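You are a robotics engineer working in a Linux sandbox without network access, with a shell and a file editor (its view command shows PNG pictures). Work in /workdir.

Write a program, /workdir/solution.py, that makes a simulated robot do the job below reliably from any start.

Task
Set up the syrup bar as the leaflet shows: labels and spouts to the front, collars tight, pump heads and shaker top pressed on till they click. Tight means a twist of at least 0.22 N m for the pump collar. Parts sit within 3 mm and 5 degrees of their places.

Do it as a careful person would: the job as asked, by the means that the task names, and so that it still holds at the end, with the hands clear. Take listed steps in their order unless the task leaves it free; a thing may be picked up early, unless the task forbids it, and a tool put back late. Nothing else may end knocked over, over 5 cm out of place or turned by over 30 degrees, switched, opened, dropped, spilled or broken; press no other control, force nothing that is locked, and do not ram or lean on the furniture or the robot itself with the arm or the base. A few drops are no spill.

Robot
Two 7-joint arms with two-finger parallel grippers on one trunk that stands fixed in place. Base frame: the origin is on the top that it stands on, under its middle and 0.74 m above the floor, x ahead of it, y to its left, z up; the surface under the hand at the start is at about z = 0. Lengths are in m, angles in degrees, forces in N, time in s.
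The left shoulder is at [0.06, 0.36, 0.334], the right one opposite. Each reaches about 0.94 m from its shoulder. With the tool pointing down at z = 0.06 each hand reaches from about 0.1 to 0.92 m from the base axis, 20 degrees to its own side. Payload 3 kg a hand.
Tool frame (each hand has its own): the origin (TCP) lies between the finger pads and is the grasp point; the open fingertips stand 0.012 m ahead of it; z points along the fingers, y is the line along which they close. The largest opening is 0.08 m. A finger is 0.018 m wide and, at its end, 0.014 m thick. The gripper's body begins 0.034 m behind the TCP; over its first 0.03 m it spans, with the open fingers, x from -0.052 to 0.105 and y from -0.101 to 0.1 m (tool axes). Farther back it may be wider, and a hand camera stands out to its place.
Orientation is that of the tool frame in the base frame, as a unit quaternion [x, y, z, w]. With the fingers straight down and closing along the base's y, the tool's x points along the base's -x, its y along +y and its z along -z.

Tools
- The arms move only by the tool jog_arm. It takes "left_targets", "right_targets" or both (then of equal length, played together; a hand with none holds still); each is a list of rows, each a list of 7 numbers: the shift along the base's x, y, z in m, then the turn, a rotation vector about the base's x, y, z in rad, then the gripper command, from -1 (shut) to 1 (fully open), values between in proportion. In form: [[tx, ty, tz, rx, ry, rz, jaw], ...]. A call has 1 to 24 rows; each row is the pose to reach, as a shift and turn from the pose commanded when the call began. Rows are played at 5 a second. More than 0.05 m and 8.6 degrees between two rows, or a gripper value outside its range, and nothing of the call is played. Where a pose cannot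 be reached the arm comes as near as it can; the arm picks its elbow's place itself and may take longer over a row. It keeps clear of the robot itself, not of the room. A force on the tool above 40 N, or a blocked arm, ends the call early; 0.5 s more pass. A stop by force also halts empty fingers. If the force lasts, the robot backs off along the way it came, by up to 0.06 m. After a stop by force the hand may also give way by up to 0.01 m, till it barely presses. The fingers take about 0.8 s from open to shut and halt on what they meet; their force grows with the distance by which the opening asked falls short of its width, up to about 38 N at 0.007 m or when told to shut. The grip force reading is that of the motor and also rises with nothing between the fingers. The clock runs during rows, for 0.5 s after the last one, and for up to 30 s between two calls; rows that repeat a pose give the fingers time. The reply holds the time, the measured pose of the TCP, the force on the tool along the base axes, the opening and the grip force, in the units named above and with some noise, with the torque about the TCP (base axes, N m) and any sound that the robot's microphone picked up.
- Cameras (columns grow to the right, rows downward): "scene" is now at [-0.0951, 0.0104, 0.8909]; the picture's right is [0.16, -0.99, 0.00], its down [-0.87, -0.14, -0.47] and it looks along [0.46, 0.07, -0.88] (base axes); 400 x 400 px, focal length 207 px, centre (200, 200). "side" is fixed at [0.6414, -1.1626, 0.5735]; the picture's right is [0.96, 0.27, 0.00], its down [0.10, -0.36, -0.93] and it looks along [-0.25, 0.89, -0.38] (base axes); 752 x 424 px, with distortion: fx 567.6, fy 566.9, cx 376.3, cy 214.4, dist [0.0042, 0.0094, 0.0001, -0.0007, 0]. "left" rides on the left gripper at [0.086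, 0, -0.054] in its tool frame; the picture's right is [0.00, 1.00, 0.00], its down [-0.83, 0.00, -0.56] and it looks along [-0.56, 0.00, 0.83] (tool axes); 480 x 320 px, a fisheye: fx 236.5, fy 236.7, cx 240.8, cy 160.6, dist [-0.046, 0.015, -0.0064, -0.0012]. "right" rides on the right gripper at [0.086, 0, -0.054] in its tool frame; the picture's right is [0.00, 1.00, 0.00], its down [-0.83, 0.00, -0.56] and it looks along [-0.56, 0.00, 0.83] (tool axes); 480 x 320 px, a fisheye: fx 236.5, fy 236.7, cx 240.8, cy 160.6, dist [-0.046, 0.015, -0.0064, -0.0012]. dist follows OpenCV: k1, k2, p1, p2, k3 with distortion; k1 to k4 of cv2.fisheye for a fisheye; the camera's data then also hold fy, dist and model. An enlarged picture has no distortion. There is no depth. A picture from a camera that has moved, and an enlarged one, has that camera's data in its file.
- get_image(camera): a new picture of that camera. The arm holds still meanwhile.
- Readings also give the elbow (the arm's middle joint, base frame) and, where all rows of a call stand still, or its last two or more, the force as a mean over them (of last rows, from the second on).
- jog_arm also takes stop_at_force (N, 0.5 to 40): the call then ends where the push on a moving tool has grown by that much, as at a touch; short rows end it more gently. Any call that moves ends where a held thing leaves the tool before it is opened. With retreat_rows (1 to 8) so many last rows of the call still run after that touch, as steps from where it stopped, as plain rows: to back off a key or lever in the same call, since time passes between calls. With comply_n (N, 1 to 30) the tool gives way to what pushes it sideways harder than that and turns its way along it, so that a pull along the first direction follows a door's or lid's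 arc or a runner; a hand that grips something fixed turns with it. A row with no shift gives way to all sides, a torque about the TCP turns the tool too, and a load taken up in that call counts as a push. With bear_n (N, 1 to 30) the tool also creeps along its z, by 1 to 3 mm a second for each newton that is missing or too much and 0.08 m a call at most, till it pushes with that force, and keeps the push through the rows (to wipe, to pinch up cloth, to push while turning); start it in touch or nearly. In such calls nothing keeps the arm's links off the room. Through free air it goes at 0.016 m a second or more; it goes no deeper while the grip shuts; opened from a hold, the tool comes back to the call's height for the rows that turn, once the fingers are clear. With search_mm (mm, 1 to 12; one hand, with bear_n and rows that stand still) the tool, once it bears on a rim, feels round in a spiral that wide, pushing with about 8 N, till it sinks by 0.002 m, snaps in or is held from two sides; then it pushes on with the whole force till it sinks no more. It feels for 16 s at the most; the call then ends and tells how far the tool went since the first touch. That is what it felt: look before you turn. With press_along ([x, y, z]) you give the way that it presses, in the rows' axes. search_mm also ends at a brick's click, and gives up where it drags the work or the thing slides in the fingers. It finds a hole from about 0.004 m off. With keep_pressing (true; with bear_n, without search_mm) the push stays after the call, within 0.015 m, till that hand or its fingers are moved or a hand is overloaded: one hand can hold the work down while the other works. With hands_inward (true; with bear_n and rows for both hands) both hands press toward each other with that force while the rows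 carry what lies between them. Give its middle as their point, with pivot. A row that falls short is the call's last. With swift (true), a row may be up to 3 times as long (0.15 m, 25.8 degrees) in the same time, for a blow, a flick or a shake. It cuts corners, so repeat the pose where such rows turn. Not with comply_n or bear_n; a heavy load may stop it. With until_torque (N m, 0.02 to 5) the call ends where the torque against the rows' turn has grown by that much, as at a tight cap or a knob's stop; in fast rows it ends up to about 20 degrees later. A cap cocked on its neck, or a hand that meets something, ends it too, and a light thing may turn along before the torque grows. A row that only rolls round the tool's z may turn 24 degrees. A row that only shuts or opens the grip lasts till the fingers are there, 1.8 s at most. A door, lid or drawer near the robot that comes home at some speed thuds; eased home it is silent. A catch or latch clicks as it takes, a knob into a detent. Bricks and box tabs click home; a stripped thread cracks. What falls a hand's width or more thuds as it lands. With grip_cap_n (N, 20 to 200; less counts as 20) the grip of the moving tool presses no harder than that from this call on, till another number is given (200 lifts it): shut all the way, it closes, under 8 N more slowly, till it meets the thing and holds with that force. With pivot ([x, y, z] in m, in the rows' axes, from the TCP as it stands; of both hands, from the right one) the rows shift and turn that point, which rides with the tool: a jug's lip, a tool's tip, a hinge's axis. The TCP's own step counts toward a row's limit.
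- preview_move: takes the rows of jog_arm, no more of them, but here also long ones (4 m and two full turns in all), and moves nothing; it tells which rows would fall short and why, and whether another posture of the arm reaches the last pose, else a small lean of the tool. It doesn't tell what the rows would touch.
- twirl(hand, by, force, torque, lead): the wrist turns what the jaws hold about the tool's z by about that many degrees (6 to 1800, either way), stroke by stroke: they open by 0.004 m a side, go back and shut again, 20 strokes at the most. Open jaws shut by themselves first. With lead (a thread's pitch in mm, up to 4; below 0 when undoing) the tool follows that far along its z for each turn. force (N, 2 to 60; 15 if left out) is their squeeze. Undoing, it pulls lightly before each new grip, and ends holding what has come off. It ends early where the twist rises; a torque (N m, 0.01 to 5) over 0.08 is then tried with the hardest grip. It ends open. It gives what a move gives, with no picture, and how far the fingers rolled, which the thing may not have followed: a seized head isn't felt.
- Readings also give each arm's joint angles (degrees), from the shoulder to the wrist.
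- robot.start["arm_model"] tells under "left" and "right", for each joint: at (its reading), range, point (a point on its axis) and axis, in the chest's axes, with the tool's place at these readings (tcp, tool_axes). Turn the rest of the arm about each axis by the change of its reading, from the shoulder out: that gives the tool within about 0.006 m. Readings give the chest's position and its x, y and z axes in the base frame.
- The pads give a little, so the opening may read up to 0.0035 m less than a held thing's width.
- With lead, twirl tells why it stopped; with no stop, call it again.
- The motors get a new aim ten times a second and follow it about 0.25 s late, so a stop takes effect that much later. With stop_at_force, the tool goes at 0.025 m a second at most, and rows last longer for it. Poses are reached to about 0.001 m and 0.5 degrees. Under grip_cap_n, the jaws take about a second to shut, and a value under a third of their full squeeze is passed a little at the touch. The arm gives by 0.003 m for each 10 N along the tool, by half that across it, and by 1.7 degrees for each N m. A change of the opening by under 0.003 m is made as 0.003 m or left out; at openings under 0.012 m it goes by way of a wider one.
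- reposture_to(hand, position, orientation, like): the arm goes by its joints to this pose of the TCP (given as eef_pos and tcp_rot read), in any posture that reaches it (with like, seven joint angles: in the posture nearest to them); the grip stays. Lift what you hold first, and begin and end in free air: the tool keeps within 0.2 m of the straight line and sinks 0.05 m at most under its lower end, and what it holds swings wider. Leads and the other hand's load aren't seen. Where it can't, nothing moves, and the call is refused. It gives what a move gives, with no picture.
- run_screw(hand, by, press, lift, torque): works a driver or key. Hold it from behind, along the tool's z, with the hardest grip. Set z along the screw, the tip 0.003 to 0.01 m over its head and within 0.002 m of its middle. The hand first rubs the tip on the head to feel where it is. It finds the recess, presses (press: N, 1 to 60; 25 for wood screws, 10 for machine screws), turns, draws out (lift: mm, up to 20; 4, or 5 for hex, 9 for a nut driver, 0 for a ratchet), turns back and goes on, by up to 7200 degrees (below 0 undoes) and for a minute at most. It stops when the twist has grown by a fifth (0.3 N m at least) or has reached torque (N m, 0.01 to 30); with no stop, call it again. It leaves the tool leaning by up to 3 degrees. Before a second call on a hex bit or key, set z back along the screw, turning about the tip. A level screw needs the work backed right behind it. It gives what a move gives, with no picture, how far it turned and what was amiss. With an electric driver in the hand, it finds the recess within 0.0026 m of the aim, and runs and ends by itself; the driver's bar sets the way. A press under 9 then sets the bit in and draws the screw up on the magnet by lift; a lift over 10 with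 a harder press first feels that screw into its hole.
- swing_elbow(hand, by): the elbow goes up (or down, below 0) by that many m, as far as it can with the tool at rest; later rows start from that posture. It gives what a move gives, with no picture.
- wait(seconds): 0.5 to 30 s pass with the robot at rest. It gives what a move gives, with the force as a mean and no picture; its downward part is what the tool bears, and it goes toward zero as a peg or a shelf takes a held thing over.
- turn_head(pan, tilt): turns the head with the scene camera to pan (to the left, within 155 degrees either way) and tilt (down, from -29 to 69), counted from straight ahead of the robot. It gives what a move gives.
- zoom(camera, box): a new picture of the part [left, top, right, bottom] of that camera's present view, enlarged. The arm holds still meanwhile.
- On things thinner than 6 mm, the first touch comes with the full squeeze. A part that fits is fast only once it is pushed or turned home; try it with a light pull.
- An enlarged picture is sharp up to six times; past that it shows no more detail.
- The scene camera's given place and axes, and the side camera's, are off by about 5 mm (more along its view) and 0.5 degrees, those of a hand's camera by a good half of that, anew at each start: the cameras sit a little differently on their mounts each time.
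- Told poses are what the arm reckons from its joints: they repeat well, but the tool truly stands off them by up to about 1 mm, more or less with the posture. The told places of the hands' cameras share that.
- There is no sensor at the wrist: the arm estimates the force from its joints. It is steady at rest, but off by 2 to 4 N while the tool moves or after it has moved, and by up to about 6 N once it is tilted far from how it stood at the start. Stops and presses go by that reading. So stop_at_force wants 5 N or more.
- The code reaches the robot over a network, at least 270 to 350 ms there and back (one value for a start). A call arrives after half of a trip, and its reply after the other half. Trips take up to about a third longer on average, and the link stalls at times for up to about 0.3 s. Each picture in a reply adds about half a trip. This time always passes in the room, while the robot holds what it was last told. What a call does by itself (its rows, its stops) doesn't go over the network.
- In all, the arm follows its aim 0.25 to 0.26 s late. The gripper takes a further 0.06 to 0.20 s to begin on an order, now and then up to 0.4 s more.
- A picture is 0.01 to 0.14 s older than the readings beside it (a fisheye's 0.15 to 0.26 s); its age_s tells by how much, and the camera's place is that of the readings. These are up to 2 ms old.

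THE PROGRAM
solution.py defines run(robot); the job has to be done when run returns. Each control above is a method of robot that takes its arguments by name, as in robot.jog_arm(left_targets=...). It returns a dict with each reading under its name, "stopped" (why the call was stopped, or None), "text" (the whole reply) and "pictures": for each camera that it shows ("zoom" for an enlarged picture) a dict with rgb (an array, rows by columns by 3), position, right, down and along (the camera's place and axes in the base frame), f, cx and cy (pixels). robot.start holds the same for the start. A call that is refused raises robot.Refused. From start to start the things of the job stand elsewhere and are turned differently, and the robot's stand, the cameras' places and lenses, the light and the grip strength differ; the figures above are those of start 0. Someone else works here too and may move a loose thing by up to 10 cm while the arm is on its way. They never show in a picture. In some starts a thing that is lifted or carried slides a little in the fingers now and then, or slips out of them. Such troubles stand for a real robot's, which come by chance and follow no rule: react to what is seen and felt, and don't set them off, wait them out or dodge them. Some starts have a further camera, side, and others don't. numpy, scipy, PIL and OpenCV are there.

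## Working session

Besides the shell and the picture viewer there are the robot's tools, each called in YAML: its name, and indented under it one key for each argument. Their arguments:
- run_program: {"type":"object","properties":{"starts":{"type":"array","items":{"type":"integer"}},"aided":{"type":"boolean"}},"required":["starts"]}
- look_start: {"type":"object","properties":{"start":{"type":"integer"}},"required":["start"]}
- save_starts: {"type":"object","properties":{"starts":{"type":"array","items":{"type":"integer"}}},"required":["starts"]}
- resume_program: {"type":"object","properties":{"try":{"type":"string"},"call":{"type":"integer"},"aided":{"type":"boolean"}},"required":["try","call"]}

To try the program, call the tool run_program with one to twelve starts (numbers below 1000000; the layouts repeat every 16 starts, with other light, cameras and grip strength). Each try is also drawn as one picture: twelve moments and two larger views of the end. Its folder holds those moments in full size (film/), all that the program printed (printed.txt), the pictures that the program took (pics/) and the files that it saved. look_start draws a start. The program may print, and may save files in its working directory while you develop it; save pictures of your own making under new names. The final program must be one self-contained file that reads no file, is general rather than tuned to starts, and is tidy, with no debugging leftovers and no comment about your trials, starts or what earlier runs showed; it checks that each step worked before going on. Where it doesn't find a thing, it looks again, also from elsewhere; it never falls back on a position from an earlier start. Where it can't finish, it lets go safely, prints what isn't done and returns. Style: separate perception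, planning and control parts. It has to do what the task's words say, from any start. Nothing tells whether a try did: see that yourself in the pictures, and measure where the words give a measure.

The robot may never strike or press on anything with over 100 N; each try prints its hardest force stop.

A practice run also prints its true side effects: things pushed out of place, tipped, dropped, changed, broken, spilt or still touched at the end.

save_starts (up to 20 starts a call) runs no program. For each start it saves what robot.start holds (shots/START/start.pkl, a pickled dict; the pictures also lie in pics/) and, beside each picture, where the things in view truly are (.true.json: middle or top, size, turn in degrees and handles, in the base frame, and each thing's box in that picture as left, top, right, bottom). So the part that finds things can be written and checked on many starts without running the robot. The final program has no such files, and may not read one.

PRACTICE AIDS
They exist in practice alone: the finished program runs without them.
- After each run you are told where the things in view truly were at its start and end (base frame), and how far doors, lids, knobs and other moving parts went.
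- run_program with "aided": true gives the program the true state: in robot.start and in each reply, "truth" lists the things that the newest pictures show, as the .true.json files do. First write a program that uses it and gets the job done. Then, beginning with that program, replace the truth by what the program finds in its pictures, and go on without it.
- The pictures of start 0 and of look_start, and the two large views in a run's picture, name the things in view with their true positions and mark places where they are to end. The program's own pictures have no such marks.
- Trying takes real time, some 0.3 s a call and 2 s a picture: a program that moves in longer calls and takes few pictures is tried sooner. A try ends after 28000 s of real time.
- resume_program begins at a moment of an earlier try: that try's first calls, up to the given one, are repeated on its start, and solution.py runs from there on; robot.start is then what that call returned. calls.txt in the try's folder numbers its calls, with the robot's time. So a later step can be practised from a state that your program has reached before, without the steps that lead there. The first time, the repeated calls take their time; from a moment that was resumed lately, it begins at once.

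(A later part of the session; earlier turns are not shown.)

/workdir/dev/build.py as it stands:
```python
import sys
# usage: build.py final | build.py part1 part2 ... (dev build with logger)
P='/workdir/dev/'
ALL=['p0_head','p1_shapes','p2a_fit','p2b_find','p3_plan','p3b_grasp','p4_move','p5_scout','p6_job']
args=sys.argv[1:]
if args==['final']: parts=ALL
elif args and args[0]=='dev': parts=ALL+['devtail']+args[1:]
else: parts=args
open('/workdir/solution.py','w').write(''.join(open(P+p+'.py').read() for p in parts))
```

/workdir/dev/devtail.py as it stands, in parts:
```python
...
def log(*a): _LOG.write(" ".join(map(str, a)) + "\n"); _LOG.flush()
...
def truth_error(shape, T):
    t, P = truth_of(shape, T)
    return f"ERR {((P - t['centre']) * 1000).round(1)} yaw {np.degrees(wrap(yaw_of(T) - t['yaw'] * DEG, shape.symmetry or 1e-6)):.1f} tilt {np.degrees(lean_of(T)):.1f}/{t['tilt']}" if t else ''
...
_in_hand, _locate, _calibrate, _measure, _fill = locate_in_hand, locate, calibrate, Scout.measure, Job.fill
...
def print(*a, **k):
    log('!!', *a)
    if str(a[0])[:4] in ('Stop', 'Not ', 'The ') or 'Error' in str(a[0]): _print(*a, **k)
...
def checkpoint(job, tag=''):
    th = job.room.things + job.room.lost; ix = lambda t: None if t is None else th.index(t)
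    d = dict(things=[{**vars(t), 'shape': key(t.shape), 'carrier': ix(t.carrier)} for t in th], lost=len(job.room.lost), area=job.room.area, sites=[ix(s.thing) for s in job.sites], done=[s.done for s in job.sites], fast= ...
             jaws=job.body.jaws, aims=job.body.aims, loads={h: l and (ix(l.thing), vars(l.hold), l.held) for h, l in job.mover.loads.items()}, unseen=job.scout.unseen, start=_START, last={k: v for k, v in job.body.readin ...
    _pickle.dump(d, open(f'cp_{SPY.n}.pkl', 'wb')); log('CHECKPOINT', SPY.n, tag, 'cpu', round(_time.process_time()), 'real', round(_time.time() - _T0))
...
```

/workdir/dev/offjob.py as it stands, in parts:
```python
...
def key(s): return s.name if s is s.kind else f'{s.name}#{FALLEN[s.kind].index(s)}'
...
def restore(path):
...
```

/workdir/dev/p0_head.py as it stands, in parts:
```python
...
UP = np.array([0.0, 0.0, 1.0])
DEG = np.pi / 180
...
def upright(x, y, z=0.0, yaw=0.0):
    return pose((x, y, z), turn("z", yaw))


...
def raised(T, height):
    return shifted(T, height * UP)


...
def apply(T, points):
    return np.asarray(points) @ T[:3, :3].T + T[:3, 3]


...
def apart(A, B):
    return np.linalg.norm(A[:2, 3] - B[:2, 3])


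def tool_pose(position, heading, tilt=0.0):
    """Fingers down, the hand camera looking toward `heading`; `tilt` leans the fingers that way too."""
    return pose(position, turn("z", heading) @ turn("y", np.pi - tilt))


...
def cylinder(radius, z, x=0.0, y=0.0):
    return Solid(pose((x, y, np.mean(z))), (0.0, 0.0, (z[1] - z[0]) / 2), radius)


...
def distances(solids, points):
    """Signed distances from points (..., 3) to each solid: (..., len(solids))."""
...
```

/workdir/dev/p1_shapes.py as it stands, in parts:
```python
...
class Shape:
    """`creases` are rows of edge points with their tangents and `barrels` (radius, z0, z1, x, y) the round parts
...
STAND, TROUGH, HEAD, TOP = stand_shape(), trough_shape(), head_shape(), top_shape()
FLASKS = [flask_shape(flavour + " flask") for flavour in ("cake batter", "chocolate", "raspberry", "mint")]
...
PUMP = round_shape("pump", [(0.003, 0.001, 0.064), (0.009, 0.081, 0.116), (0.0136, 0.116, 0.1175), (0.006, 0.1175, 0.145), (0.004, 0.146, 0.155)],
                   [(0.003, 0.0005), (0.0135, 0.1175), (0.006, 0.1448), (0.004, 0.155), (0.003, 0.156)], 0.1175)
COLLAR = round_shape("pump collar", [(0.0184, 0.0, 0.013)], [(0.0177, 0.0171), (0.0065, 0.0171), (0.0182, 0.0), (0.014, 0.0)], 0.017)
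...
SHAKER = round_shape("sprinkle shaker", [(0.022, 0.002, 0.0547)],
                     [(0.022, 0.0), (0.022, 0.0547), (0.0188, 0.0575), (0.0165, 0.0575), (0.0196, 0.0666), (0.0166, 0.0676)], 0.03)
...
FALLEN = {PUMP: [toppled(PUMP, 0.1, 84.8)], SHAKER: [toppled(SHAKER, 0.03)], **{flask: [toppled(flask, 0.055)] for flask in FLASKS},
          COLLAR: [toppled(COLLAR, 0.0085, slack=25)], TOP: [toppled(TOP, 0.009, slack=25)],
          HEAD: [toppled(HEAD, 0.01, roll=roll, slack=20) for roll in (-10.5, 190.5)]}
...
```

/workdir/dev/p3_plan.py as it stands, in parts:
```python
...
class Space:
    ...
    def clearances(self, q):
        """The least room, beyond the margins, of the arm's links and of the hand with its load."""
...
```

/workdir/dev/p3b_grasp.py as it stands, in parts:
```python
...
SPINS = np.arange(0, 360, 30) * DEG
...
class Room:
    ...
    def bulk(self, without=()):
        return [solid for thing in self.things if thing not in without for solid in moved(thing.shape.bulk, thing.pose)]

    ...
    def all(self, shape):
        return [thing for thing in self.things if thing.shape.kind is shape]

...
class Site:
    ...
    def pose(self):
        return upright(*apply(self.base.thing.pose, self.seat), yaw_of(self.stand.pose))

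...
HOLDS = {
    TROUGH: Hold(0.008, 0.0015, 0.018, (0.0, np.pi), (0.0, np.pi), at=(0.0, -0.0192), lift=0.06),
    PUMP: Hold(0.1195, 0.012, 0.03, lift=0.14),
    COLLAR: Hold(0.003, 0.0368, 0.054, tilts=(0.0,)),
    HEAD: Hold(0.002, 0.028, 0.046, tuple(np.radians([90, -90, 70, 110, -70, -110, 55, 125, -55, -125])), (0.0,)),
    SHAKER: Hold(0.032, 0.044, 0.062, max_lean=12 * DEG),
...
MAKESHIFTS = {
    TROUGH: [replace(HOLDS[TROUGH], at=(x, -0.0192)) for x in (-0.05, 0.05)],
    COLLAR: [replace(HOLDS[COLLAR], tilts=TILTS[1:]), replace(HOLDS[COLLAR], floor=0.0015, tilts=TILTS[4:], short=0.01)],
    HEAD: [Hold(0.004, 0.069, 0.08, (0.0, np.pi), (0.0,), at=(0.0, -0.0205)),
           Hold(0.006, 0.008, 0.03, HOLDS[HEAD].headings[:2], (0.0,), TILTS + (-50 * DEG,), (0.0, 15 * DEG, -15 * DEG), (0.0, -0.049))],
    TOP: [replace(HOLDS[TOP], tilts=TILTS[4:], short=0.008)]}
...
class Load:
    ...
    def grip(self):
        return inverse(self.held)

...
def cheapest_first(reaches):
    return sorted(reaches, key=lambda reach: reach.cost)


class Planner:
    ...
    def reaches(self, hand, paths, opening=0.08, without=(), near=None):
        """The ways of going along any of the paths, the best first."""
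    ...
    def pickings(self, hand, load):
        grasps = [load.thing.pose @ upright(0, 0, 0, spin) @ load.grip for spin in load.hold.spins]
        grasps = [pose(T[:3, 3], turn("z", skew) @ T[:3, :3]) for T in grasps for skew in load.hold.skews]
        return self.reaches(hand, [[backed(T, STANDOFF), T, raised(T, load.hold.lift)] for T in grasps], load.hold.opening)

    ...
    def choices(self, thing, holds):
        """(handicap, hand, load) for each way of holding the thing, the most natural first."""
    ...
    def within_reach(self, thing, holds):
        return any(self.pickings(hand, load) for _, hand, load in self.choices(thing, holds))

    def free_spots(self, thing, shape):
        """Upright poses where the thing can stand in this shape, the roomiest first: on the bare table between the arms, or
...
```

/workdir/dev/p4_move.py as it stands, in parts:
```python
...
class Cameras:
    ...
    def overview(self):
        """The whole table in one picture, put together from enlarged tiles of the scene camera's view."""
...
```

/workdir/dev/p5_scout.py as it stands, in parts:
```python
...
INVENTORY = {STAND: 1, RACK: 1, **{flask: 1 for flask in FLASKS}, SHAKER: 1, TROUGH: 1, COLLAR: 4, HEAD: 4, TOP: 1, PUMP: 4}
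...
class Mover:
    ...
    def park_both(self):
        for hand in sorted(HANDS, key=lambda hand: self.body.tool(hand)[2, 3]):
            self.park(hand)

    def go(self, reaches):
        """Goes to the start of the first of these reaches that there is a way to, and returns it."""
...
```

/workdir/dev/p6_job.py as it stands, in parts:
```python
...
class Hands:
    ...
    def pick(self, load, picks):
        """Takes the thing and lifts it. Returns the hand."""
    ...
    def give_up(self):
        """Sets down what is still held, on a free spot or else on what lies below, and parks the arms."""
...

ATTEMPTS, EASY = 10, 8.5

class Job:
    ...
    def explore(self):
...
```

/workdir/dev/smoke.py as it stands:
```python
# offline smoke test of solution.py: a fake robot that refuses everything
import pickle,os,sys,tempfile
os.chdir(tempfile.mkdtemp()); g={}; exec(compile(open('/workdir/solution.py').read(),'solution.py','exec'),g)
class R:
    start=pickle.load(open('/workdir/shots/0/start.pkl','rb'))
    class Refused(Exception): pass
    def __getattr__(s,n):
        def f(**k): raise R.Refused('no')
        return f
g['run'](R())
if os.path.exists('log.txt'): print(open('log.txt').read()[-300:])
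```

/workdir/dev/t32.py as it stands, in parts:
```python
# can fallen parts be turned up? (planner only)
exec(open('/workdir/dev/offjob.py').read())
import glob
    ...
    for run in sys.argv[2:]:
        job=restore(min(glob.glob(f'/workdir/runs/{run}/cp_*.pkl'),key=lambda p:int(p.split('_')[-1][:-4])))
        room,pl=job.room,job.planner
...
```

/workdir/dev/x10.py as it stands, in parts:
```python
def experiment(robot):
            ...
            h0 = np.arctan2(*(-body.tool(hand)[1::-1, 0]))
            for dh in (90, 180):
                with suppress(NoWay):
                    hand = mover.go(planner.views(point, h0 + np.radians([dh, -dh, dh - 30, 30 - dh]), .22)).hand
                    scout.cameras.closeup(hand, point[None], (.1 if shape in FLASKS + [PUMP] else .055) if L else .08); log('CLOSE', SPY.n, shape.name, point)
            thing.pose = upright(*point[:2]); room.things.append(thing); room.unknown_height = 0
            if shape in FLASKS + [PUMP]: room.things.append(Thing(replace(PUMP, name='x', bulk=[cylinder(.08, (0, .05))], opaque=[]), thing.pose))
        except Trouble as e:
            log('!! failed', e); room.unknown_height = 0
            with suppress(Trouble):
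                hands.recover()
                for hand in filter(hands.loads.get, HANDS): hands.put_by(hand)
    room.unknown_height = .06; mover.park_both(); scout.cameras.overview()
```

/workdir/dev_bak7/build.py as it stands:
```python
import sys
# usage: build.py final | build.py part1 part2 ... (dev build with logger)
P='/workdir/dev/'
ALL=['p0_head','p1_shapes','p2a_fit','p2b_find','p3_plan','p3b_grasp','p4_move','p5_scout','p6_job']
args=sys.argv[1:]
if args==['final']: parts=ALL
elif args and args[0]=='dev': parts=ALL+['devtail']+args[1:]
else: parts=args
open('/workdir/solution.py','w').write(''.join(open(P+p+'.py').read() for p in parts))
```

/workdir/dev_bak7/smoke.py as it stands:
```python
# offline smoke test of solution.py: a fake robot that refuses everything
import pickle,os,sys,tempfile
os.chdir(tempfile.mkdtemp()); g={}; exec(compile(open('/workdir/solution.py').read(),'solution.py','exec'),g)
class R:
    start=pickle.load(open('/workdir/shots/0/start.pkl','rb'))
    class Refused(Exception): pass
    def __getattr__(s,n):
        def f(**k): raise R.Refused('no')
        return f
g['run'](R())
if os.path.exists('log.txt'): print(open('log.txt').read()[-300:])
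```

```bash
cd /workdir; cat > dev/t33.py <<'EOF'
# reachability of fallen parts near their own places, with and without the neighbours
exec(open('/workdir/dev/offjob.py').read())
import glob
rng=np.random.default_rng(1)
runs=sorted(glob.glob('/workdir/runs/029_*'))
for kind in [COLLAR,TOP,HEAD,SHAKER,PUMP,FLASKS[0]][int(sys.argv[1])::2]:
    shape=FALLEN[kind][0]; out=[]
    for run in runs*2:
        job=restore(min(glob.glob(f'{run}/cp_*.pkl'),key=lambda p:int(p.split('_')[-1][:-4])))
        room,pl=job.room,job.planner
        order=[TROUGH,*FLASKS,PUMP,COLLAR,HEAD,SHAKER,TOP]
        thing=room.all(kind)[rng.integers(len(room.all(kind)))]; c=thing.pose[:2,3].copy(); thing.carrier=None
        room.things=[t for t in room.things if t.shape not in order[:order.index(kind)]]
        for _ in range(500):
            T=upright(*(c+rng.normal(0,.04+.03*(kind in (PUMP,FLASKS[0])),2)),0,rng.uniform(-np.pi,np.pi))
            if distances(room.bulk([thing])+[cylinder(.1,(0,.3),*a.base[:2,3]) for a in job.body.arms.values()],apply(T,shape.points)).min()>0: break
        thing.shape,thing.pose,thing.fell=shape,T,True
        holds=[HOLDS[shape]]+MAKESHIFTS.get(shape,[]); r=min(apart(T,a.base) for a in job.body.arms.values())
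        if pl.within_reach(thing,holds): out.append('ok'); continue
        room.things=[t for t in room.things if t is thing or t.shape not in HOLDS]
        if pl.within_reach(thing,holds): out.append('way'); continue
        room.things=[thing]
        out.append(('FIX' if pl.within_reach(thing,holds) else 'NO')+f'{r:.2f}')
    print(key(shape),' '.join(out),flush=True)
EOF
export OMP_NUM_THREADS=1 OPENBLAS_NUM_THREADS=1; (timeout 550 python3 dev/t33.py 0 > /tmp/a.txt 2>&1 & timeout 550 python3 dev/t33.py 1 > /tmp/b.txt 2>&1; wait); cat /tmp/a.txt /tmp/b.txt
```

```text
pump collar#0 ok ok NO0.15 NO0.15 ok ok ok ok ok ok ok ok way NO0.12 ok ok ok ok ok ok FIX0.31 ok ok FIX0.41
pump head#0 ok ok NO0.11 ok ok ok ok ok ok ok way ok ok NO0.35 FIX0.35 ok FIX0.35 ok ok FIX0.36 ok ok ok FIX0.31
pump#0 ok FIX0.30 ok FIX0.50 ok FIX0.50 ok FIX0.35 FIX0.49 FIX0.54 ok ok FIX0.46 FIX0.39 FIX0.50 FIX0.38 ok FIX0.32 ok FIX0.52 FIX0.46 ok FIX0.52 FIX0.50
shaker top#0 ok ok ok NO0.16 ok ok NO0.13 ok ok ok ok NO0.15 NO0.13 NO0.14 NO0.34 NO0.14 ok ok ok ok ok ok ok ok
Traceback (most recent call last):
  File "/workdir/dev/t33.py", line 12, in <module>
    thing=room.all(kind)[rng.integers(len(room.all(kind)))]; c=thing.pose[:2,3].copy(); thing.carrier=None
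                         ~~~~~~~~~~~~^^^^^^^^^^^^^^^^^^^^^
  File "numpy/random/_generator.pyx", line 677, in numpy.random._generator.Generator.integers
  File "numpy/random/_bounded_integers.pyx", line 1334, in numpy.random._bounded_integers._rand_int64
ValueError: high <= 0
```

```bash
cd /workdir; cat > dev/x11.py <<'EOF'

def experiment(robot):
    job = Job(robot); job.explore(); room, planner, hands, body, scout, mover = job.room, job.planner, job.hands, job.body, job.scout, job.mover
    checkpoint(job)
    k = int(abs(room.all(STAND)[0].pose[1, 3]) * 1000) % 4
    todo = [(COLLAR, 27, -60, .032), (HEAD, 27, -60, .035), (TOP, 27, -60, .036), (SHAKER, 0, -65, .06), (PUMP, 0, -65, .13), (FLASKS[k], 0, -65, .09)]
    job.mount = job.tidy
    for shape, t0, t1, h in todo:
        try:
            log('==', shape.name, t0, t1, h)
            hold = replace(HOLDS[shape], tilts=(t0 * DEG,), max_lean=np.pi)
            options = []
            for thing in room.all(shape):
                listed = any(np.linalg.norm(np.subtract(c, thing.pose[:3, 3])[:2]) < .03 for c in SPY.known.get(shape.name, []))
                for _, hand, load in planner.choices(thing, [hold])[:8]:
                    picks = planner.pickings(hand, load)
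                    if picks: options.append((picks[0].cost - 3 * listed, load, picks))
            if not options: log('no grip'); continue
            _, load, picks = min(options, key=lambda o: o[0]); thing = load.thing
            spots = planner.free_spots(thing, FLASKS[0])
            hand = hands.pick(load, picks)
            space = mover.space(hand); reaches = []
            for spot in spots[:8]:
                paths = [[tool_pose(spot[:3, 3] + h * UP, hd, t1 * DEG)] for hd in SPINS]
                reaches += [r for r in planner.reaches(hand, paths, hold.opening, [thing]) if min(space.clearances(r.posture)) > 0]
                if len(reaches) > 3: break
            reach = mover.go(cheapest_first(reaches))
            body.grip(hand, 0.08); hands.retreats[hand] = raised(body.aims[hand], .12)
            log('== DROPPED', SPY.n); checkpoint(job)
            _fill(job, job.sites[0])
            log('== STOOD', key(thing.shape), thing.pose[:3, 3], truth_error(thing.shape, thing.pose))
        except Trouble as e:
            log('!! failed', e); room.unknown_height = 0
            hands.give_up()
            for t in room.lost + [t for t in room.things if t.fell]: INVENTORY[t.shape.kind] -= 1
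            room.lost = []
            for t in room.things:
                if t.fell: t.shape, t.fell = Shape('x', t.shape.creases, t.shape.opaque, t.shape.bulk), False
    mover.park_both(); scout.cameras.overview()
EOF
sed -i 's/^ATTEMPTS, EASY = 10, 8.5/ATTEMPTS, EASY = 10, 8.5/' dev/p6_job.py; sed -i 's/^    job.mount = job.tidy/    job.mount = job.tidy; globals()["ATTEMPTS"] = 4/' dev/x11.py
python3 dev/build.py dev x11 && python3 dev/smoke.py
```

```text
ouble("the table could not be surveyed")
Trouble: the table could not be surveyed

!! ody, job.scout, job.mover
                      ~~~~~~~~~~~^^
  File "solution.py", line 2396, in explore
    raise Trouble("the table could not be surveyed")
Trouble: the table could not be surveyed

REAL 0 cpu 1
```

run_program:
  starts: [112,114,117,120,121,127]
  aided: true

```text
start 112: the program ran to its end; ended at 1941 s after 630 calls; force stops 0; side effects: none; picture: runs/031_start112/film.png
truly, at the start (base frame, m): syrup stand middle [0.432, 0.036, 0.022], turned -90.0 degrees; drip trough middle [0.323, 0.049, 0.01], turned -90.0 degrees; cake batter syrup flask middle [0.605, 0.294, 0.068], turned 87.0 degrees; pump middle [0.488, -0.254, 0.084], turned -92.0 degrees; chocolate syrup flask middle [0.335, 0.304, 0.068], turned 155.0 degrees; pump middle [0.486, -0.306, 0.084], turned -92.0 degrees; raspberry syrup flask middle [0.313, 0.541, 0.068], turned 54.0 degrees; pump middle [0.485, -0.358, 0.084], turned -92.0 degrees; mint syrup flask middle [0.101, 0.201, 0.068], turned -18.0 degrees; pump middle [0.483, -0.41, 0.084], turned -92.0 degrees; sprinkle shaker middle [0.418, 0.443, 0.034], turned -180.0 degrees; pump collar middle [0.208, -0.178, 0.009], turned -122.0 degrees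; pump head middle [0.353, -0.217, 0.011], turned -10.0 degrees; pump collar middle [0.258, -0.303, 0.009], turned -68.0 degrees; pump head middle [0.384, -0.378, 0.011], turned 140.0 degrees; pump collar middle [0.179, -0.299, 0.009], turned -75.0 degrees
truly, at the end (base frame, m): syrup stand middle [0.432, 0.036, 0.022], turned -90.0 degrees; drip trough middle [0.323, 0.049, 0.01], turned -90.0 degrees; cake batter syrup flask middle [0.43, 0.446, 0.072], turned 98.0 degrees; pump middle [0.427, 0.548, 0.023], turned -158.0 degrees; chocolate syrup flask middle [0.335, 0.304, 0.068], turned 155.0 degrees; pump middle [0.486, -0.305, 0.084], turned -92.0 degrees; raspberry syrup flask middle [0.313, 0.541, 0.068], turned 54.0 degrees; pump middle [0.485, -0.357, 0.084], turned -92.0 degrees; mint syrup flask middle [0.101, 0.201, 0.068], turned -18.0 degrees; pump middle [0.483, -0.409, 0.084], turned -92.0 degrees; sprinkle shaker middle [0.459, 0.34, 0.034], turned 69.0 degrees; pump collar middle [0.559, 0.32, 0.009], turned -2.0 degrees; pump head middle [0.579, 0.44, 0.011], turned 90.0 degrees; pump collar middle [0.321, -0.48, 0.009], turned 179.0 degrees; pump head middle [0.385, -0.377, 0.011], turned 140.0 degrees; pump collar middle [0.179, -0.299, 0.009], turned -75.0 degrees

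start 114: the program ran to its end; ended at 1532 s after 688 calls; force stops 0; side effects: none; picture: runs/031_start114/film.png
truly, at the start (base frame, m): syrup stand middle [0.397, 0.147, 0.022], turned -90.0 degrees; drip trough middle [0.231, 0.184, 0.01], turned -83.0 degrees; cake batter syrup flask middle [0.55, 0.5, 0.068], turned 56.0 degrees; pump middle [0.496, -0.153, 0.084], turned -100.0 degrees; chocolate syrup flask middle [0.218, 0.638, 0.068], turned -21.0 degrees; pump middle [0.487, -0.204, 0.084], turned -100.0 degrees; raspberry syrup flask middle [0.457, 0.556, 0.068], turned 134.0 degrees; pump middle [0.479, -0.255, 0.084], turned -100.0 degrees; mint syrup flask middle [0.384, 0.417, 0.068], turned 37.0 degrees; pump middle [0.47, -0.307, 0.084], turned -100.0 degrees; sprinkle shaker middle [0.335, 0.574, 0.034], turned -115.0 degrees; pump collar middle [0.198, -0.012, 0.009], turned -179.0 degrees; pump head middle [0.364, -0.109, 0.011], turned 97.0 degrees; pump collar middle [0.185, -0.143, 0.009], turned -108.0 degrees; pump head middle [0.366, -0.196, 0.011], turned -7.0 degrees; pump collar middle [0.26, -0.16, 0.009], turned -89.0 degrees
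truly, at the end (base frame, m): syrup stand middle [0.397, 0.147, 0.022], turned -90.0 degrees; drip trough middle [0.231, 0.184, 0.01], turned -83.0 degrees; cake batter syrup flask middle [0.55, 0.5, 0.068], turned 56.0 degrees; pump middle [0.498, -0.155, 0.084], turned -117.0 degrees; chocolate syrup flask middle [0.218, 0.638, 0.068], turned -21.0 degrees; pump middle [0.49, -0.206, 0.084], turned -99.0 degrees; raspberry syrup flask middle [0.32, 0.532, 0.068], turned -60.0 degrees; pump middle [0.482, -0.257, 0.084], turned -99.0 degrees; mint syrup flask middle [0.384, 0.417, 0.068], turned 37.0 degrees; pump middle [0.474, -0.308, 0.084], turned -99.0 degrees; sprinkle shaker middle [0.28, -0.188, 0.034], turned 87.0 degrees; pump collar middle [0.198, -0.012, 0.009], turned -179.0 degrees; pump head middle [0.364, -0.109, 0.011], turned 97.0 degrees; pump collar middle [0.185, -0.143, 0.009], turned -108.0 degrees; pump head middle [0.376, -0.212, 0.011], turned 56.0 degrees; pump collar middle [0.259, -0.106, 0.009], turned -137.0 degrees

start 117: the program ran to its end; ended at 755 s after 389 calls; force stops 0; side effects: none; picture: runs/031_start117/film.png
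truly, at the start (base frame, m): syrup stand middle [0.38, -0.05, 0.022], turned -89.0 degrees; drip trough middle [0.508, 0.027, 0.01], turned -99.0 degrees; cake batter syrup flask middle [0.436, 0.244, 0.068], turned -175.0 degrees; pump middle [0.482, -0.354, 0.084], turned -105.0 degrees; chocolate syrup flask middle [0.506, 0.471, 0.068], turned 173.0 degrees; pump middle [0.468, -0.405, 0.084], turned -105.0 degrees; raspberry syrup flask middle [0.498, 0.348, 0.068], turned -135.0 degrees; pump middle [0.455, -0.455, 0.084], turned -105.0 degrees; mint syrup flask middle [0.208, 0.011, 0.068], turned 123.0 degrees; pump middle [0.442, -0.505, 0.084], turned -105.0 degrees; sprinkle shaker middle [0.23, 0.412, 0.034], turned -48.0 degrees; pump collar middle [0.168, -0.248, 0.009], turned 109.0 degrees; pump head middle [0.328, -0.306, 0.011], turned -11.0 degrees; pump collar middle [0.227, -0.219, 0.009], turned -91.0 degrees; pump head middle [0.349, -0.401, 0.011], turned -20.0 degrees; pump collar middle [0.232, -0.449, 0.009], turned -94.0 degrees
truly, at the end (base frame, m): syrup stand middle [0.38, -0.05, 0.022], turned -89.0 degrees; drip trough middle [0.508, 0.027, 0.01], turned -99.0 degrees; cake batter syrup flask middle [0.436, 0.244, 0.068], turned -175.0 degrees; pump middle [0.483, -0.355, 0.084], turned 129.0 degrees; chocolate syrup flask middle [0.506, 0.471, 0.068], turned 173.0 degrees; pump middle [0.469, -0.404, 0.084], turned -105.0 degrees; raspberry syrup flask middle [0.498, 0.348, 0.068], turned -135.0 degrees; pump middle [0.456, -0.455, 0.084], turned -105.0 degrees; mint syrup flask middle [0.56, 0.247, 0.068], turned 60.0 degrees; pump middle [0.442, -0.505, 0.084], turned -105.0 degrees; sprinkle shaker middle [0.23, 0.412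, 0.034], turned -48.0 degrees; pump collar middle [0.362, 0.346, 0.009], turned -74.0 degrees; pump head middle [0.325, 0.21, 0.011], turned 26.0 degrees; pump collar middle [0.227, -0.219, 0.009], turned -91.0 degrees; pump head middle [0.349, -0.401, 0.011], turned -20.0 degrees; pump collar middle [0.232, -0.449, 0.009], turned -94.0 degrees

start 120: the program ran to its end; ended at 956 s after 412 calls; force stops 0; side effects: none; picture: runs/031_start120/film.png
truly, at the start (base frame, m): syrup stand middle [0.414, 0.186, 0.022], turned -88.0 degrees; drip trough middle [0.205, 0.177, 0.01], turned 53.0 degrees; cake batter syrup flask middle [0.176, 0.468, 0.068], turned -122.0 degrees; pump middle [0.433, -0.099, 0.084], turned -93.0 degrees; chocolate syrup flask middle [0.356, 0.484, 0.068], turned -156.0 degrees; pump middle [0.431, -0.151, 0.084], turned -93.0 degrees; raspberry syrup flask middle [0.63, 0.452, 0.068], turned 32.0 degrees; pump middle [0.428, -0.203, 0.084], turned -93.0 degrees; mint syrup flask middle [0.528, 0.452, 0.068], turned 110.0 degrees; pump middle [0.426, -0.255, 0.084], turned -93.0 degrees; sprinkle shaker middle [0.375, 0.628, 0.034], turned -87.0 degrees; pump collar middle [0.151, -0.005, 0.009], turned -55.0 degrees; pump head middle [0.347, -0.102, 0.011], turned 13.0 degrees; pump collar middle [0.185, -0.084, 0.009], turned -36.0 degrees; pump head middle [0.345, -0.194, 0.011], turned -9.0 degrees; pump collar middle [0.137, -0.208, 0.009], turned -126.0 degrees
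truly, at the end (base frame, m): syrup stand middle [0.414, 0.186, 0.022], turned -88.0 degrees; drip trough middle [0.48, 0.649, 0.01], turned 180.0 degrees; cake batter syrup flask middle [0.176, 0.468, 0.068], turned -122.0 degrees; pump middle [0.232, 0.074, 0.01], turned -119.0 degrees; chocolate syrup flask middle [0.356, 0.484, 0.068], turned -156.0 degrees; pump middle [0.431, -0.151, 0.084], turned -93.0 degrees; raspberry syrup flask middle [0.63, 0.452, 0.068], turned 32.0 degrees; pump middle [0.428, -0.203, 0.084], turned -93.0 degrees; mint syrup flask middle [0.259, 0.129, 0.068], turned -120.0 degrees; pump middle [0.426, -0.255, 0.084], turned -93.0 degrees; sprinkle shaker middle [0.56, -0.293, 0.034], turned -63.0 degrees; pump collar middle [0.151, -0.005, 0.009], turned -55.0 degrees; pump head middle [0.347, -0.102, 0.011], turned 13.0 degrees; pump collar middle [0.185, -0.084, 0.009], turned -36.0 degrees; pump head middle [0.345, -0.194, 0.011], turned -9.0 degrees; pump collar middle [0.56, -0.171, 0.009], turned 140.0 degrees

start 121: the program ran to its end; ended at 939 s after 415 calls; force stops 0; side effects: none; picture: runs/031_start121/film.png
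truly, at the start (base frame, m): syrup stand middle [0.422, -0.047, 0.022], turned -95.0 degrees; drip trough middle [0.189, 0.004, 0.01], turned -136.0 degrees; cake batter syrup flask middle [0.187, 0.348, 0.068], turned -8.0 degrees; pump middle [0.48, -0.364, 0.084], turned -116.0 degrees; chocolate syrup flask middle [0.507, 0.201, 0.068], turned 85.0 degrees; pump middle [0.458, -0.41, 0.084], turned -116.0 degrees; raspberry syrup flask middle [0.485, 0.35, 0.068], turned 156.0 degrees; pump middle [0.435, -0.457, 0.084], turned -116.0 degrees; mint syrup flask middle [0.395, 0.287, 0.068], turned 138.0 degrees; pump middle [0.413, -0.504, 0.084], turned -116.0 degrees; sprinkle shaker middle [0.379, 0.421, 0.034], turned 52.0 degrees; pump collar middle [0.145, -0.218, 0.009], turned 96.0 degrees; pump head middle [0.333, -0.298, 0.011], turned 4.0 degrees; pump collar middle [0.192, -0.291, 0.009], turned -72.0 degrees; pump head middle [0.336, -0.402, 0.011], turned 2.0 degrees; pump collar middle [0.234, -0.404, 0.009], turned -103.0 degrees
truly, at the end (base frame, m): syrup stand middle [0.422, -0.047, 0.022], turned -95.0 degrees; drip trough middle [0.189, 0.004, 0.01], turned -136.0 degrees; cake batter syrup flask middle [0.187, 0.348, 0.068], turned -8.0 degrees; pump middle [0.479, -0.364, 0.084], turned 145.0 degrees; chocolate syrup flask middle [0.507, 0.201, 0.068], turned 85.0 degrees; pump middle [0.457, -0.41, 0.084], turned -115.0 degrees; raspberry syrup flask middle [0.486, 0.352, 0.068], turned 152.0 degrees; pump middle [0.435, -0.457, 0.084], turned -115.0 degrees; mint syrup flask middle [0.36, 0.396, 0.068], turned 150.0 degrees; pump middle [0.413, -0.504, 0.084], turned -115.0 degrees; sprinkle shaker middle [0.18, -0.13, 0.034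], turned -102.0 degrees; pump collar middle [0.28, -0.051, 0.009], turned 9.0 degrees; pump head middle [0.333, -0.298, 0.011], turned 4.0 degrees; pump collar middle [0.192, -0.291, 0.009], turned -72.0 degrees; pump head middle [0.336, -0.402, 0.011], turned 2.0 degrees; pump collar middle [0.234, -0.404, 0.009], turned -103.0 degrees

start 127: the program ran to its end; ended at 1550 s after 626 calls; force stops 0; side effects: none; picture: runs/031_start127/film.png
truly, at the start (base frame, m): syrup stand middle [0.407, 0.092, 0.022], turned -82.0 degrees; drip trough middle [0.275, 0.081, 0.01], turned -93.0 degrees; cake batter syrup flask middle [0.62, 0.497, 0.068], turned 163.0 degrees; pump middle [0.528, -0.222, 0.084], turned -87.0 degrees; chocolate syrup flask middle [0.145, 0.198, 0.068], turned 92.0 degrees; pump middle [0.53, -0.273, 0.084], turned -87.0 degrees; raspberry syrup flask middle [0.354, 0.567, 0.068], turned -9.0 degrees; pump middle [0.532, -0.325, 0.084], turned -87.0 degrees; mint syrup flask middle [0.461, 0.391, 0.068], turned 84.0 degrees; pump middle [0.535, -0.377, 0.084], turned -87.0 degrees; sprinkle shaker middle [0.341, 0.388, 0.034], turned -135.0 degrees; pump collar middle [0.245, -0.128, 0.009], turned -78.0 degrees; pump head middle [0.345, -0.184, 0.011], turned 6.0 degrees; pump collar middle [0.247, -0.202, 0.009], turned -101.0 degrees; pump head middle [0.435, -0.285, 0.011], turned -47.0 degrees; pump collar middle [0.185, -0.278, 0.009], turned -93.0 degrees
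truly, at the end (base frame, m): syrup stand middle [0.407, 0.092, 0.022], turned -82.0 degrees; drip trough middle [0.275, 0.081, 0.01], turned -93.0 degrees; cake batter syrup flask middle [0.62, 0.497, 0.068], turned 163.0 degrees; pump middle [0.528, -0.222, 0.084], turned -87.0 degrees; chocolate syrup flask middle [0.145, 0.198, 0.068], turned 92.0 degrees; pump middle [0.53, -0.274, 0.084], turned -87.0 degrees; raspberry syrup flask middle [0.354, 0.567, 0.068], turned -9.0 degrees; pump middle [0.532, -0.326, 0.084], turned -87.0 degrees; mint syrup flask middle [0.479, 0.392, 0.068], turned 90.0 degrees; pump middle [0.101, 0.112, 0.01], turned -90.0 degrees; sprinkle shaker middle [0.34, 0.371, 0.034], turned -135.0 degrees; pump collar middle [0.245, -0.128, 0.009], turned -78.0 degrees; pump head middle [0.354, -0.218, 0.011], turned 56.0 degrees; pump collar middle [0.358, -0.462, 0.009], turned 87.0 degrees; pump head middle [0.483, 0.54, 0.011], turned -61.0 degrees; pump collar middle [0.185, -0.278, 0.009], turned -93.0 degrees
```

```bash
cd /workdir; for s in 112 114 117; do echo "--- $s"; awk '/^== /{on=1} on' runs/031_start$s/log.txt | grep -E "^==|^!!|found|in hand|measure.*#|Traceback|Error|stopped" | grep -v "^#" | cut -c1-130 | sed 's/  */ /g; s/| before.*//' | awk '/measure/{ if (last==$3$4) next; last=$3$4; print; next} {last=""; print}'; done
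```

```text
--- 112
== pump collar 27 -60 0.032
== DROPPED 97
 #100 found pump collar#0 [188. 75. 0.] ERR [-0.2 -0.3 -0.8] yaw 89.0 tilt 0.0/90
 #105 measure pump collar#0 0.79 106 moved [ 0. -0. -0.1] -0.0 ERR [-1.9 0. -0.9] yaw 90.0 tilt 0.0/90
 #119 in hand 0.74 89 [ 0.3 1.1 -1.2] [-0. 0. 0.3] ERR [-0.2 0. 0.3] yaw 117.7 tilt 65.0/25 
== STOOD pump collar [0.2 0.04 0. ] ERR [-0.5 1.1 -0.5] yaw 0.0 tilt 0.0/0
== pump head 27 -60 0.035
!! failed there is no way to get there
 #143 in hand 0.68 108 [ 0.9 0.8 -1.1] [-0. 0. 0.1] ERR [-1.2 1.3 0.3] yaw 2.8 tilt 0.2/0 
== shaker top 27 -60 0.036
== DROPPED 172
 #175 found shaker top#1 [236. -94. 0.] 
 #177 measure shaker top#1 0.59 202 moved [-0. 0. -0.1] 0.1 
 #191 in hand 0.79 176 [ 0.2 -0.6 0.6] [0. 0. 0.1] 
 #199 measure shaker top#0 0.38 222 moved [-0. -0. -0.] -0.0 
 #215 in hand 0.52 245 [-0.8 0.5 -0.9] [ 1.1 -5.7 -3.6] 
== STOOD shaker top [ 0.22 -0.06 0. ] 
== sprinkle shaker 0 -65 0.06
== DROPPED 236
 #239 found sprinkle shaker#0 [435. 382. 0.] ERR [-19. -18.8 -0. ] yaw -37.8 tilt 0.0/90
 #241 measure sprinkle shaker#0 0.22 269 moved [-0. 1.8 -0. ] 2.5 ERR [-3.7 -0.5 -0. ] yaw -14.0 tilt 0.0/90
!! drip trough: the sprinkle shaker is not where it was
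 #243 found sprinkle shaker#0 [460. 409. 0.] ERR [ 8.6 6.1 -0. ] yaw -89.2 tilt 0.0/90
 #245 measure sprinkle shaker#0 0.49 301 moved [-0. -0. -0.] -0.0 ERR [ 0.3 0.2 -0. ] yaw -89.6 tilt 0.0/90
 #258 in hand 0.66 245 [ 0.3 -0.7 -0.4] [ 0. 0. -0.1] ERR [ 0.1 0.6 -0. ] yaw -9.1 tilt 90.1/0 
== STOOD sprinkle shaker [0.46 0.34 0. ] ERR [ 0.6 -0.1 0. ] yaw -0.0 tilt 0.0/0
== pump 0 -65 0.13
== DROPPED 278
!! drip trough: a pump is not to be found
 #389 found pump#0 [570. 260. 0.] 
 #392 measure pump#0 0.43 287 moved [ 0.2 0.2 -0. ] -0.1 
 #404 in hand 0.69 191 [-0.5 0.1 -0.5] [ 0. 0.2 -0.3] ERR [ 0.7 -0.2 1.3] yaw -0.6 tilt 0.2/0 
 #411 measure pump#0 0.35 341 moved [-0. 0.2 -0. ] 0.0 
 #415 measure pump#0 0.24 309 moved [ 0.3 12.1 -0. ] -1.3 
!! drip trough: the pump is not where it was
 #461 found pump#0 [317. -35. 0.] 
 #464 measure pump#0 0.45 220 moved [ 1. 0.2 -0. ] 0.8 
 #479 in hand 0.76 178 [ 0.1 -0.2 -0.8] [-0.2 0.1 0.4] ERR [ 0.6 -0.3 0.2] yaw -0.5 tilt 0.5/1 
 #486 measure pump#0 0.37 271 moved [ 0. -0.1 0. ] -0.0 
 #497 in hand 0.76 291 [-0.3 0.4 -0.4] [ 0. -0. -0.] 
 #505 measure pump#0 0.39 266 moved [0.1 0. 0. ] 0.0 
 #519 in hand 0.78 101 [ 0.6 -0.3 -0.3] [-0. 0. -0.4] ERR [-0.6 0.3 0.1] yaw 0.0 tilt 0.5/0 
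!! drip trough: the pump is not where it was
 #574 found pump#0 [324. -45. 0.] 
 #577 measure pump#0 0.35 223 moved [-0.2 0.6 -0. ] -0.2 
 #589 in hand 0.83 102 [-0. -0.4 -0.5] [-0. 0. 0.] ERR [1.2 0.2 0.6] yaw 0.0 tilt 0.0/0 
 #596 measure pump#0 0.36 286 moved [ 0. 2.1 -0. ] 0.0 
!! drip trough: the pump has fallen and can't be stood up
!! failed the drip trough could not be fitted
== mint flask 0 -65 0.09
--- 114
== pump collar 27 -60 0.032
== DROPPED 74
 #78 found pump collar#0 [240. -89. 0.] ERR [-0.4 -0.5 -0.8] yaw 89.5 tilt 0.0/90
 #80 measure pump collar#0 0.52 106 moved [0. 0. 0.] -0.1 ERR [ 0.3 -0.2 -0.8] yaw -91.7 tilt 0.0/90
 #96 in hand 0.57 91 [ 0.4 0.1 -0.1] [0. 0. 1.4] ERR [-0.5 0.4 0.9] yaw -88.7 tilt 65.0/155 
 #103 measure pump collar#1 0.57 117 moved [ 0. -0.1 -0.1] 0.1 ERR [-0.3 -0. -0.5] yaw 0.0 tilt 0.0/180
 #118 in hand 0.73 94 [ 0.3 1.2 -0. ] [-0. -0.1 0.1] ERR [-0.3 0.1 -0.9] yaw -0.0 tilt 90.0/90 
 #127 measure pump collar#0 0.85 106 moved [ 0. -0. -0.] 0.0 ERR [-0.4 -0.3 -0.8] yaw 89.4 tilt 0.0/90
 #140 in hand 0.81 89 [-1.8 0.8 0.2] [ 0. -0. 0.7] ERR [-0.5 -0.2 -0.3] yaw 77.4 tilt 65.0/25 
== STOOD pump collar [ 0.26 -0.11 0. ] ERR [-0.2 -0.2 -0.5] yaw 0.0 tilt 0.0/0
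== pump head 27 -60 0.035
!! failed there is no way to get there
 #160 in hand 0.75 107 [ 0.9 0.2 -1.6] [-2.9 0.2 -4.8] ERR [ 0.9 2.1 -0.6] yaw 5.6 tilt 0.4/0 
== shaker top 27 -60 0.036
== DROPPED 190
 #196 found shaker top#1 [ 339. -279. 0.] 
 #198 measure shaker top#1 0.54 202 moved [ 0. -0.1 0. ] -0.0 
 #220 in hand 0.58 178 [-1.3 -0.2 1.1] [-0.1 0.2 1.3] 
 #230 measure shaker top#1 0.28 193 moved [0.2 1.8 0. ] 0.0 
 #256 in hand 0.71 173 [-0.1 -0.4 -0.6] [ 0. 0.1 -0.4] 
 #266 measure shaker top#1 0.33 199 moved [ 0.1 -0.2 -0. ] 0.0 
 #286 in hand 0.72 176 [-0.1 0. -0.6] [-0. 0.1 0.1] 
 #296 measure shaker top#1 0.31 199 moved [-0.7 0.9 0. ] -0.0 
 #315 in hand 0.77 177 [-1.4 -1. 0.1] [ 0. 0. -0.7] 
 #325 measure shaker top#0 0.19 306 moved [ 0.5 1.4 -0. ] 2.3 
!! drip trough: the shaker top is not where it was
 #327 found shaker top#1 [ 363. -273. 0.] 
 #329 measure shaker top#1 0.54 199 moved [ 0. -0. 0.] -0.1 
 #350 in hand 0.73 182 [-0.4 -0.3 -0.4] [ 0. 0. -0.] 
 #360 measure shaker top#0 0.18 186 moved [-0.7 0. -0. ] -0.2 
!! drip trough: the shaker top is not where it was
 #362 found shaker top#1 [ 376. -281. 0.] 
 #364 measure shaker top#1 0.55 199 moved [ 0. 0. -0.] -0.1 
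 #385 in hand 0.71 181 [ 0. -0.2 -0.8] [-0. 0. 0.1] 
 #395 measure shaker top#0 0.21 190 moved [0. 0. 0.] 0.1 
!! drip trough: the shaker top is not where it was
 #417 found shaker top#1 [ 365. -242. 0.] 
 #419 measure shaker top#1 0.56 167 moved [-0. -0. 0.1] -0.1 
 #437 in hand 0.61 104 [ 0.3 0.1 -0.2] [ 0. -0. 0.3] 
 #448 measure shaker top#1 0.53 202 moved [-0. 0. 0.1] 0.0 
!! drip trough: there is no way to get there
!! failed the drip trough could not be fitted
 #464 in hand 0.77 181 [ 0.3 -0.3 0.4] [-0. 0.1 0.5] 
== sprinkle shaker 0 -65 0.06
== DROPPED 486
 #490 found sprinkle shaker#0 [ 288. -169. 0.] ERR [-0.5 0.4 -0. ] yaw -89.5 tilt 0.0/90
 #492 measure sprinkle shaker#0 0.46 301 moved [-0. -0. -0.] -0.0 ERR [-0.3 0.6 -0.1] yaw -90.1 tilt 0.0/90
 #505 in hand 0.69 245 [-0.7 0.4 -0.4] [ 0. -0. 0.3] ERR [0.3 0.1 0.1] yaw -27.3 tilt 90.1/0 
== STOOD sprinkle shaker [ 0.28 -0.19 0. ] ERR [-0.6 -1.2 0. ] yaw 0.0 tilt 0.0/0
== pump 0 -65 0.13
== DROPPED 526
 #553 found pump#0 [266. 559. 0.] ERR [-2.9 0.4 -0. ] yaw -106.8 tilt 0.0/85
 #557 measure pump#0 0.77 319 moved [ 0. -0. 0.] 0.0 ERR [ 0.6 -0.3 -0. ] yaw -106.7 tilt 0.0/85
 #560 measure pump#0 0.8 289 moved [ 0.4 -0.1 0. ] -0.2 ERR [ 1. -0.4 -0. ] yaw -106.8 tilt 0.0/85
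 #563 measure pump#0 0.69 259 moved [0.2 0.2 0. ] -0.0 ERR [ 1.2 -0.2 -0. ] yaw -106.8 tilt 0.0/85
 #570 in hand 0.66 241 [-0. 0.1 0.3] [ 0. 0. -0.1] ERR [-0.3 -1.1 0.6] yaw -162.5 tilt 84.7/1 
== STOOD pump [ 0.5 -0.16 0.01] ERR [ 0. -1.1 0. ] yaw -0.0 tilt 0.0/0
== raspberry flask 0 -65 0.09
== DROPPED 588
 #592 found raspberry flask#0 [280. 504. 0.] ERR [1. 0.6 0. ] yaw 89.9 tilt 0.0/90
 #594 measure raspberry flask#0 0.72 212 moved [ 0. 0. -0.1] -0.0 ERR [ 1.3 0.4 -0.1] yaw 89.7 tilt 0.0/90
 #610 in hand 0.65 150 [-0.1 -0.1 -0. ] [0.1 0. 0.6] ERR [ 0.5 -0.3 0.3] yaw 89.8 tilt 0.2/90 
 #617 measure raspberry flask#0 0.63 209 moved [ 0. 0. -0.2] 0.0 ERR [ 0.5 -0.7 -0.2] yaw 89.6 tilt 0.0/90
 #634 in hand 0.66 126 [-0.3 1. -0.2] [0.1 0.1 0.2] ERR [-0.4 0.8 -0.3] yaw 90.1 tilt 90.1/0 
== STOOD raspberry flask [0.32 0.53 0. ] ERR [-0.6 -0.9 -0.5] yaw -0.1 tilt 0.0/0
--- 117
== pump collar 27 -60 0.032
== DROPPED 58
 #64 found pump collar#0 [337. 239. 0.] ERR [-0.5 0.2 -0.8] yaw -89.9 tilt 0.0/90
 #66 measure pump collar#0 0.77 106 moved [-0. 0. -0.1] 0.0 ERR [-0.1 0.8 -0.9] yaw -89.4 tilt 0.0/90
 #81 in hand 0.76 91 [ 0.1 -0.1 -0.6] [0. 0.1 0.1] ERR [ 0.1 -0. 0.7] yaw -77.1 tilt 65.2/23 
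== STOOD pump collar [0.36 0.35 0. ] ERR [-0.4 1.8 -0.5] yaw 0.0 tilt 0.0/0
== pump head 27 -60 0.035
== DROPPED 107
 #110 found pump head#1 [297. 262. 0.] ERR [-0.1 0.4 0.3] yaw 89.6 tilt 0.0/90
 #112 measure pump head#1 0.65 225 moved [-0. 0. -0.2] -0.0 ERR [-0.2 0.4 0.1] yaw 89.7 tilt 0.0/90
 #131 in hand 0.81 178 [ 0.4 1.1 -0.7] [ 0.2 0. -0.4] ERR [-1. -1.2 -0.2] yaw 168.8 tilt 70.1/20 
== STOOD pump head [0.32 0.23 0. ] ERR [-0.5 0.7 -0.5] yaw -0.5 tilt 0.0/0
== shaker top 27 -60 0.036
== DROPPED 169
 #172 found shaker top#1 [ 238. -135. 0.] 
 #174 measure shaker top#1 0.51 202 moved [-0. 0. 0.1] -0.1 
!! drip trough: there is no way to get there
!! drip trough: there is no way to get there
!! drip trough: there is no way to get there
!! drip trough: there is no way to get there
!! failed the drip trough could not be fitted
== sprinkle shaker 0 -65 0.06
== pump 0 -65 0.13
== DROPPED 212
 #216 found pump#0 [-27. 278. 0.] 
 #221 measure pump#0 0.26 320 moved [-0. 0. 0.] -0.0 
!! drip trough: the pump is not where it was
 #241 found pump#0 [129. 81. 0.] ERR [-0.2 -0.3 -0. ] yaw -85.9 tilt 0.0/85
 #244 measure pump#0 0.78 332 moved [-0.1 -0.1 0. ] 0.0 ERR [0.4 0.3 0. ] yaw -85.8 tilt 0.0/85
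 #257 in hand 0.68 171 [-0.1 1. -0.3] [ 0.2 0.1 -0. ] ERR [-0.7 0.8 1.3] yaw -0.1 tilt 0.1/0 
 #264 measure pump#0 0.76 333 moved [ 0. -0. 0.] 0.0 ERR [0.5 0.4 0. ] yaw -85.8 tilt 0.0/85
 #267 measure pump#0 0.78 197 moved [-0.1 0.2 0.1] -0.1 ERR [0.3 0.6 0.1] yaw -85.9 tilt 0.0/85
 #270 measure pump#0 0.74 110 moved [ 0.1 -0.3 0.3] 0.3 ERR [0.5 0.2 0.2] yaw -85.6 tilt 0.0/85
 #276 in hand 0.78 79 [-0.4 0.8 -0.4] [-0. -0.1 0. ] ERR [-0.3 0.8 0.5] yaw -53.7 tilt 84.7/0 
== STOOD pump [ 0.48 -0.35 0.01] ERR [0.1 0.9 0. ] yaw -0.0 tilt 0.0/0
== chocolate flask 0 -65 0.09
```

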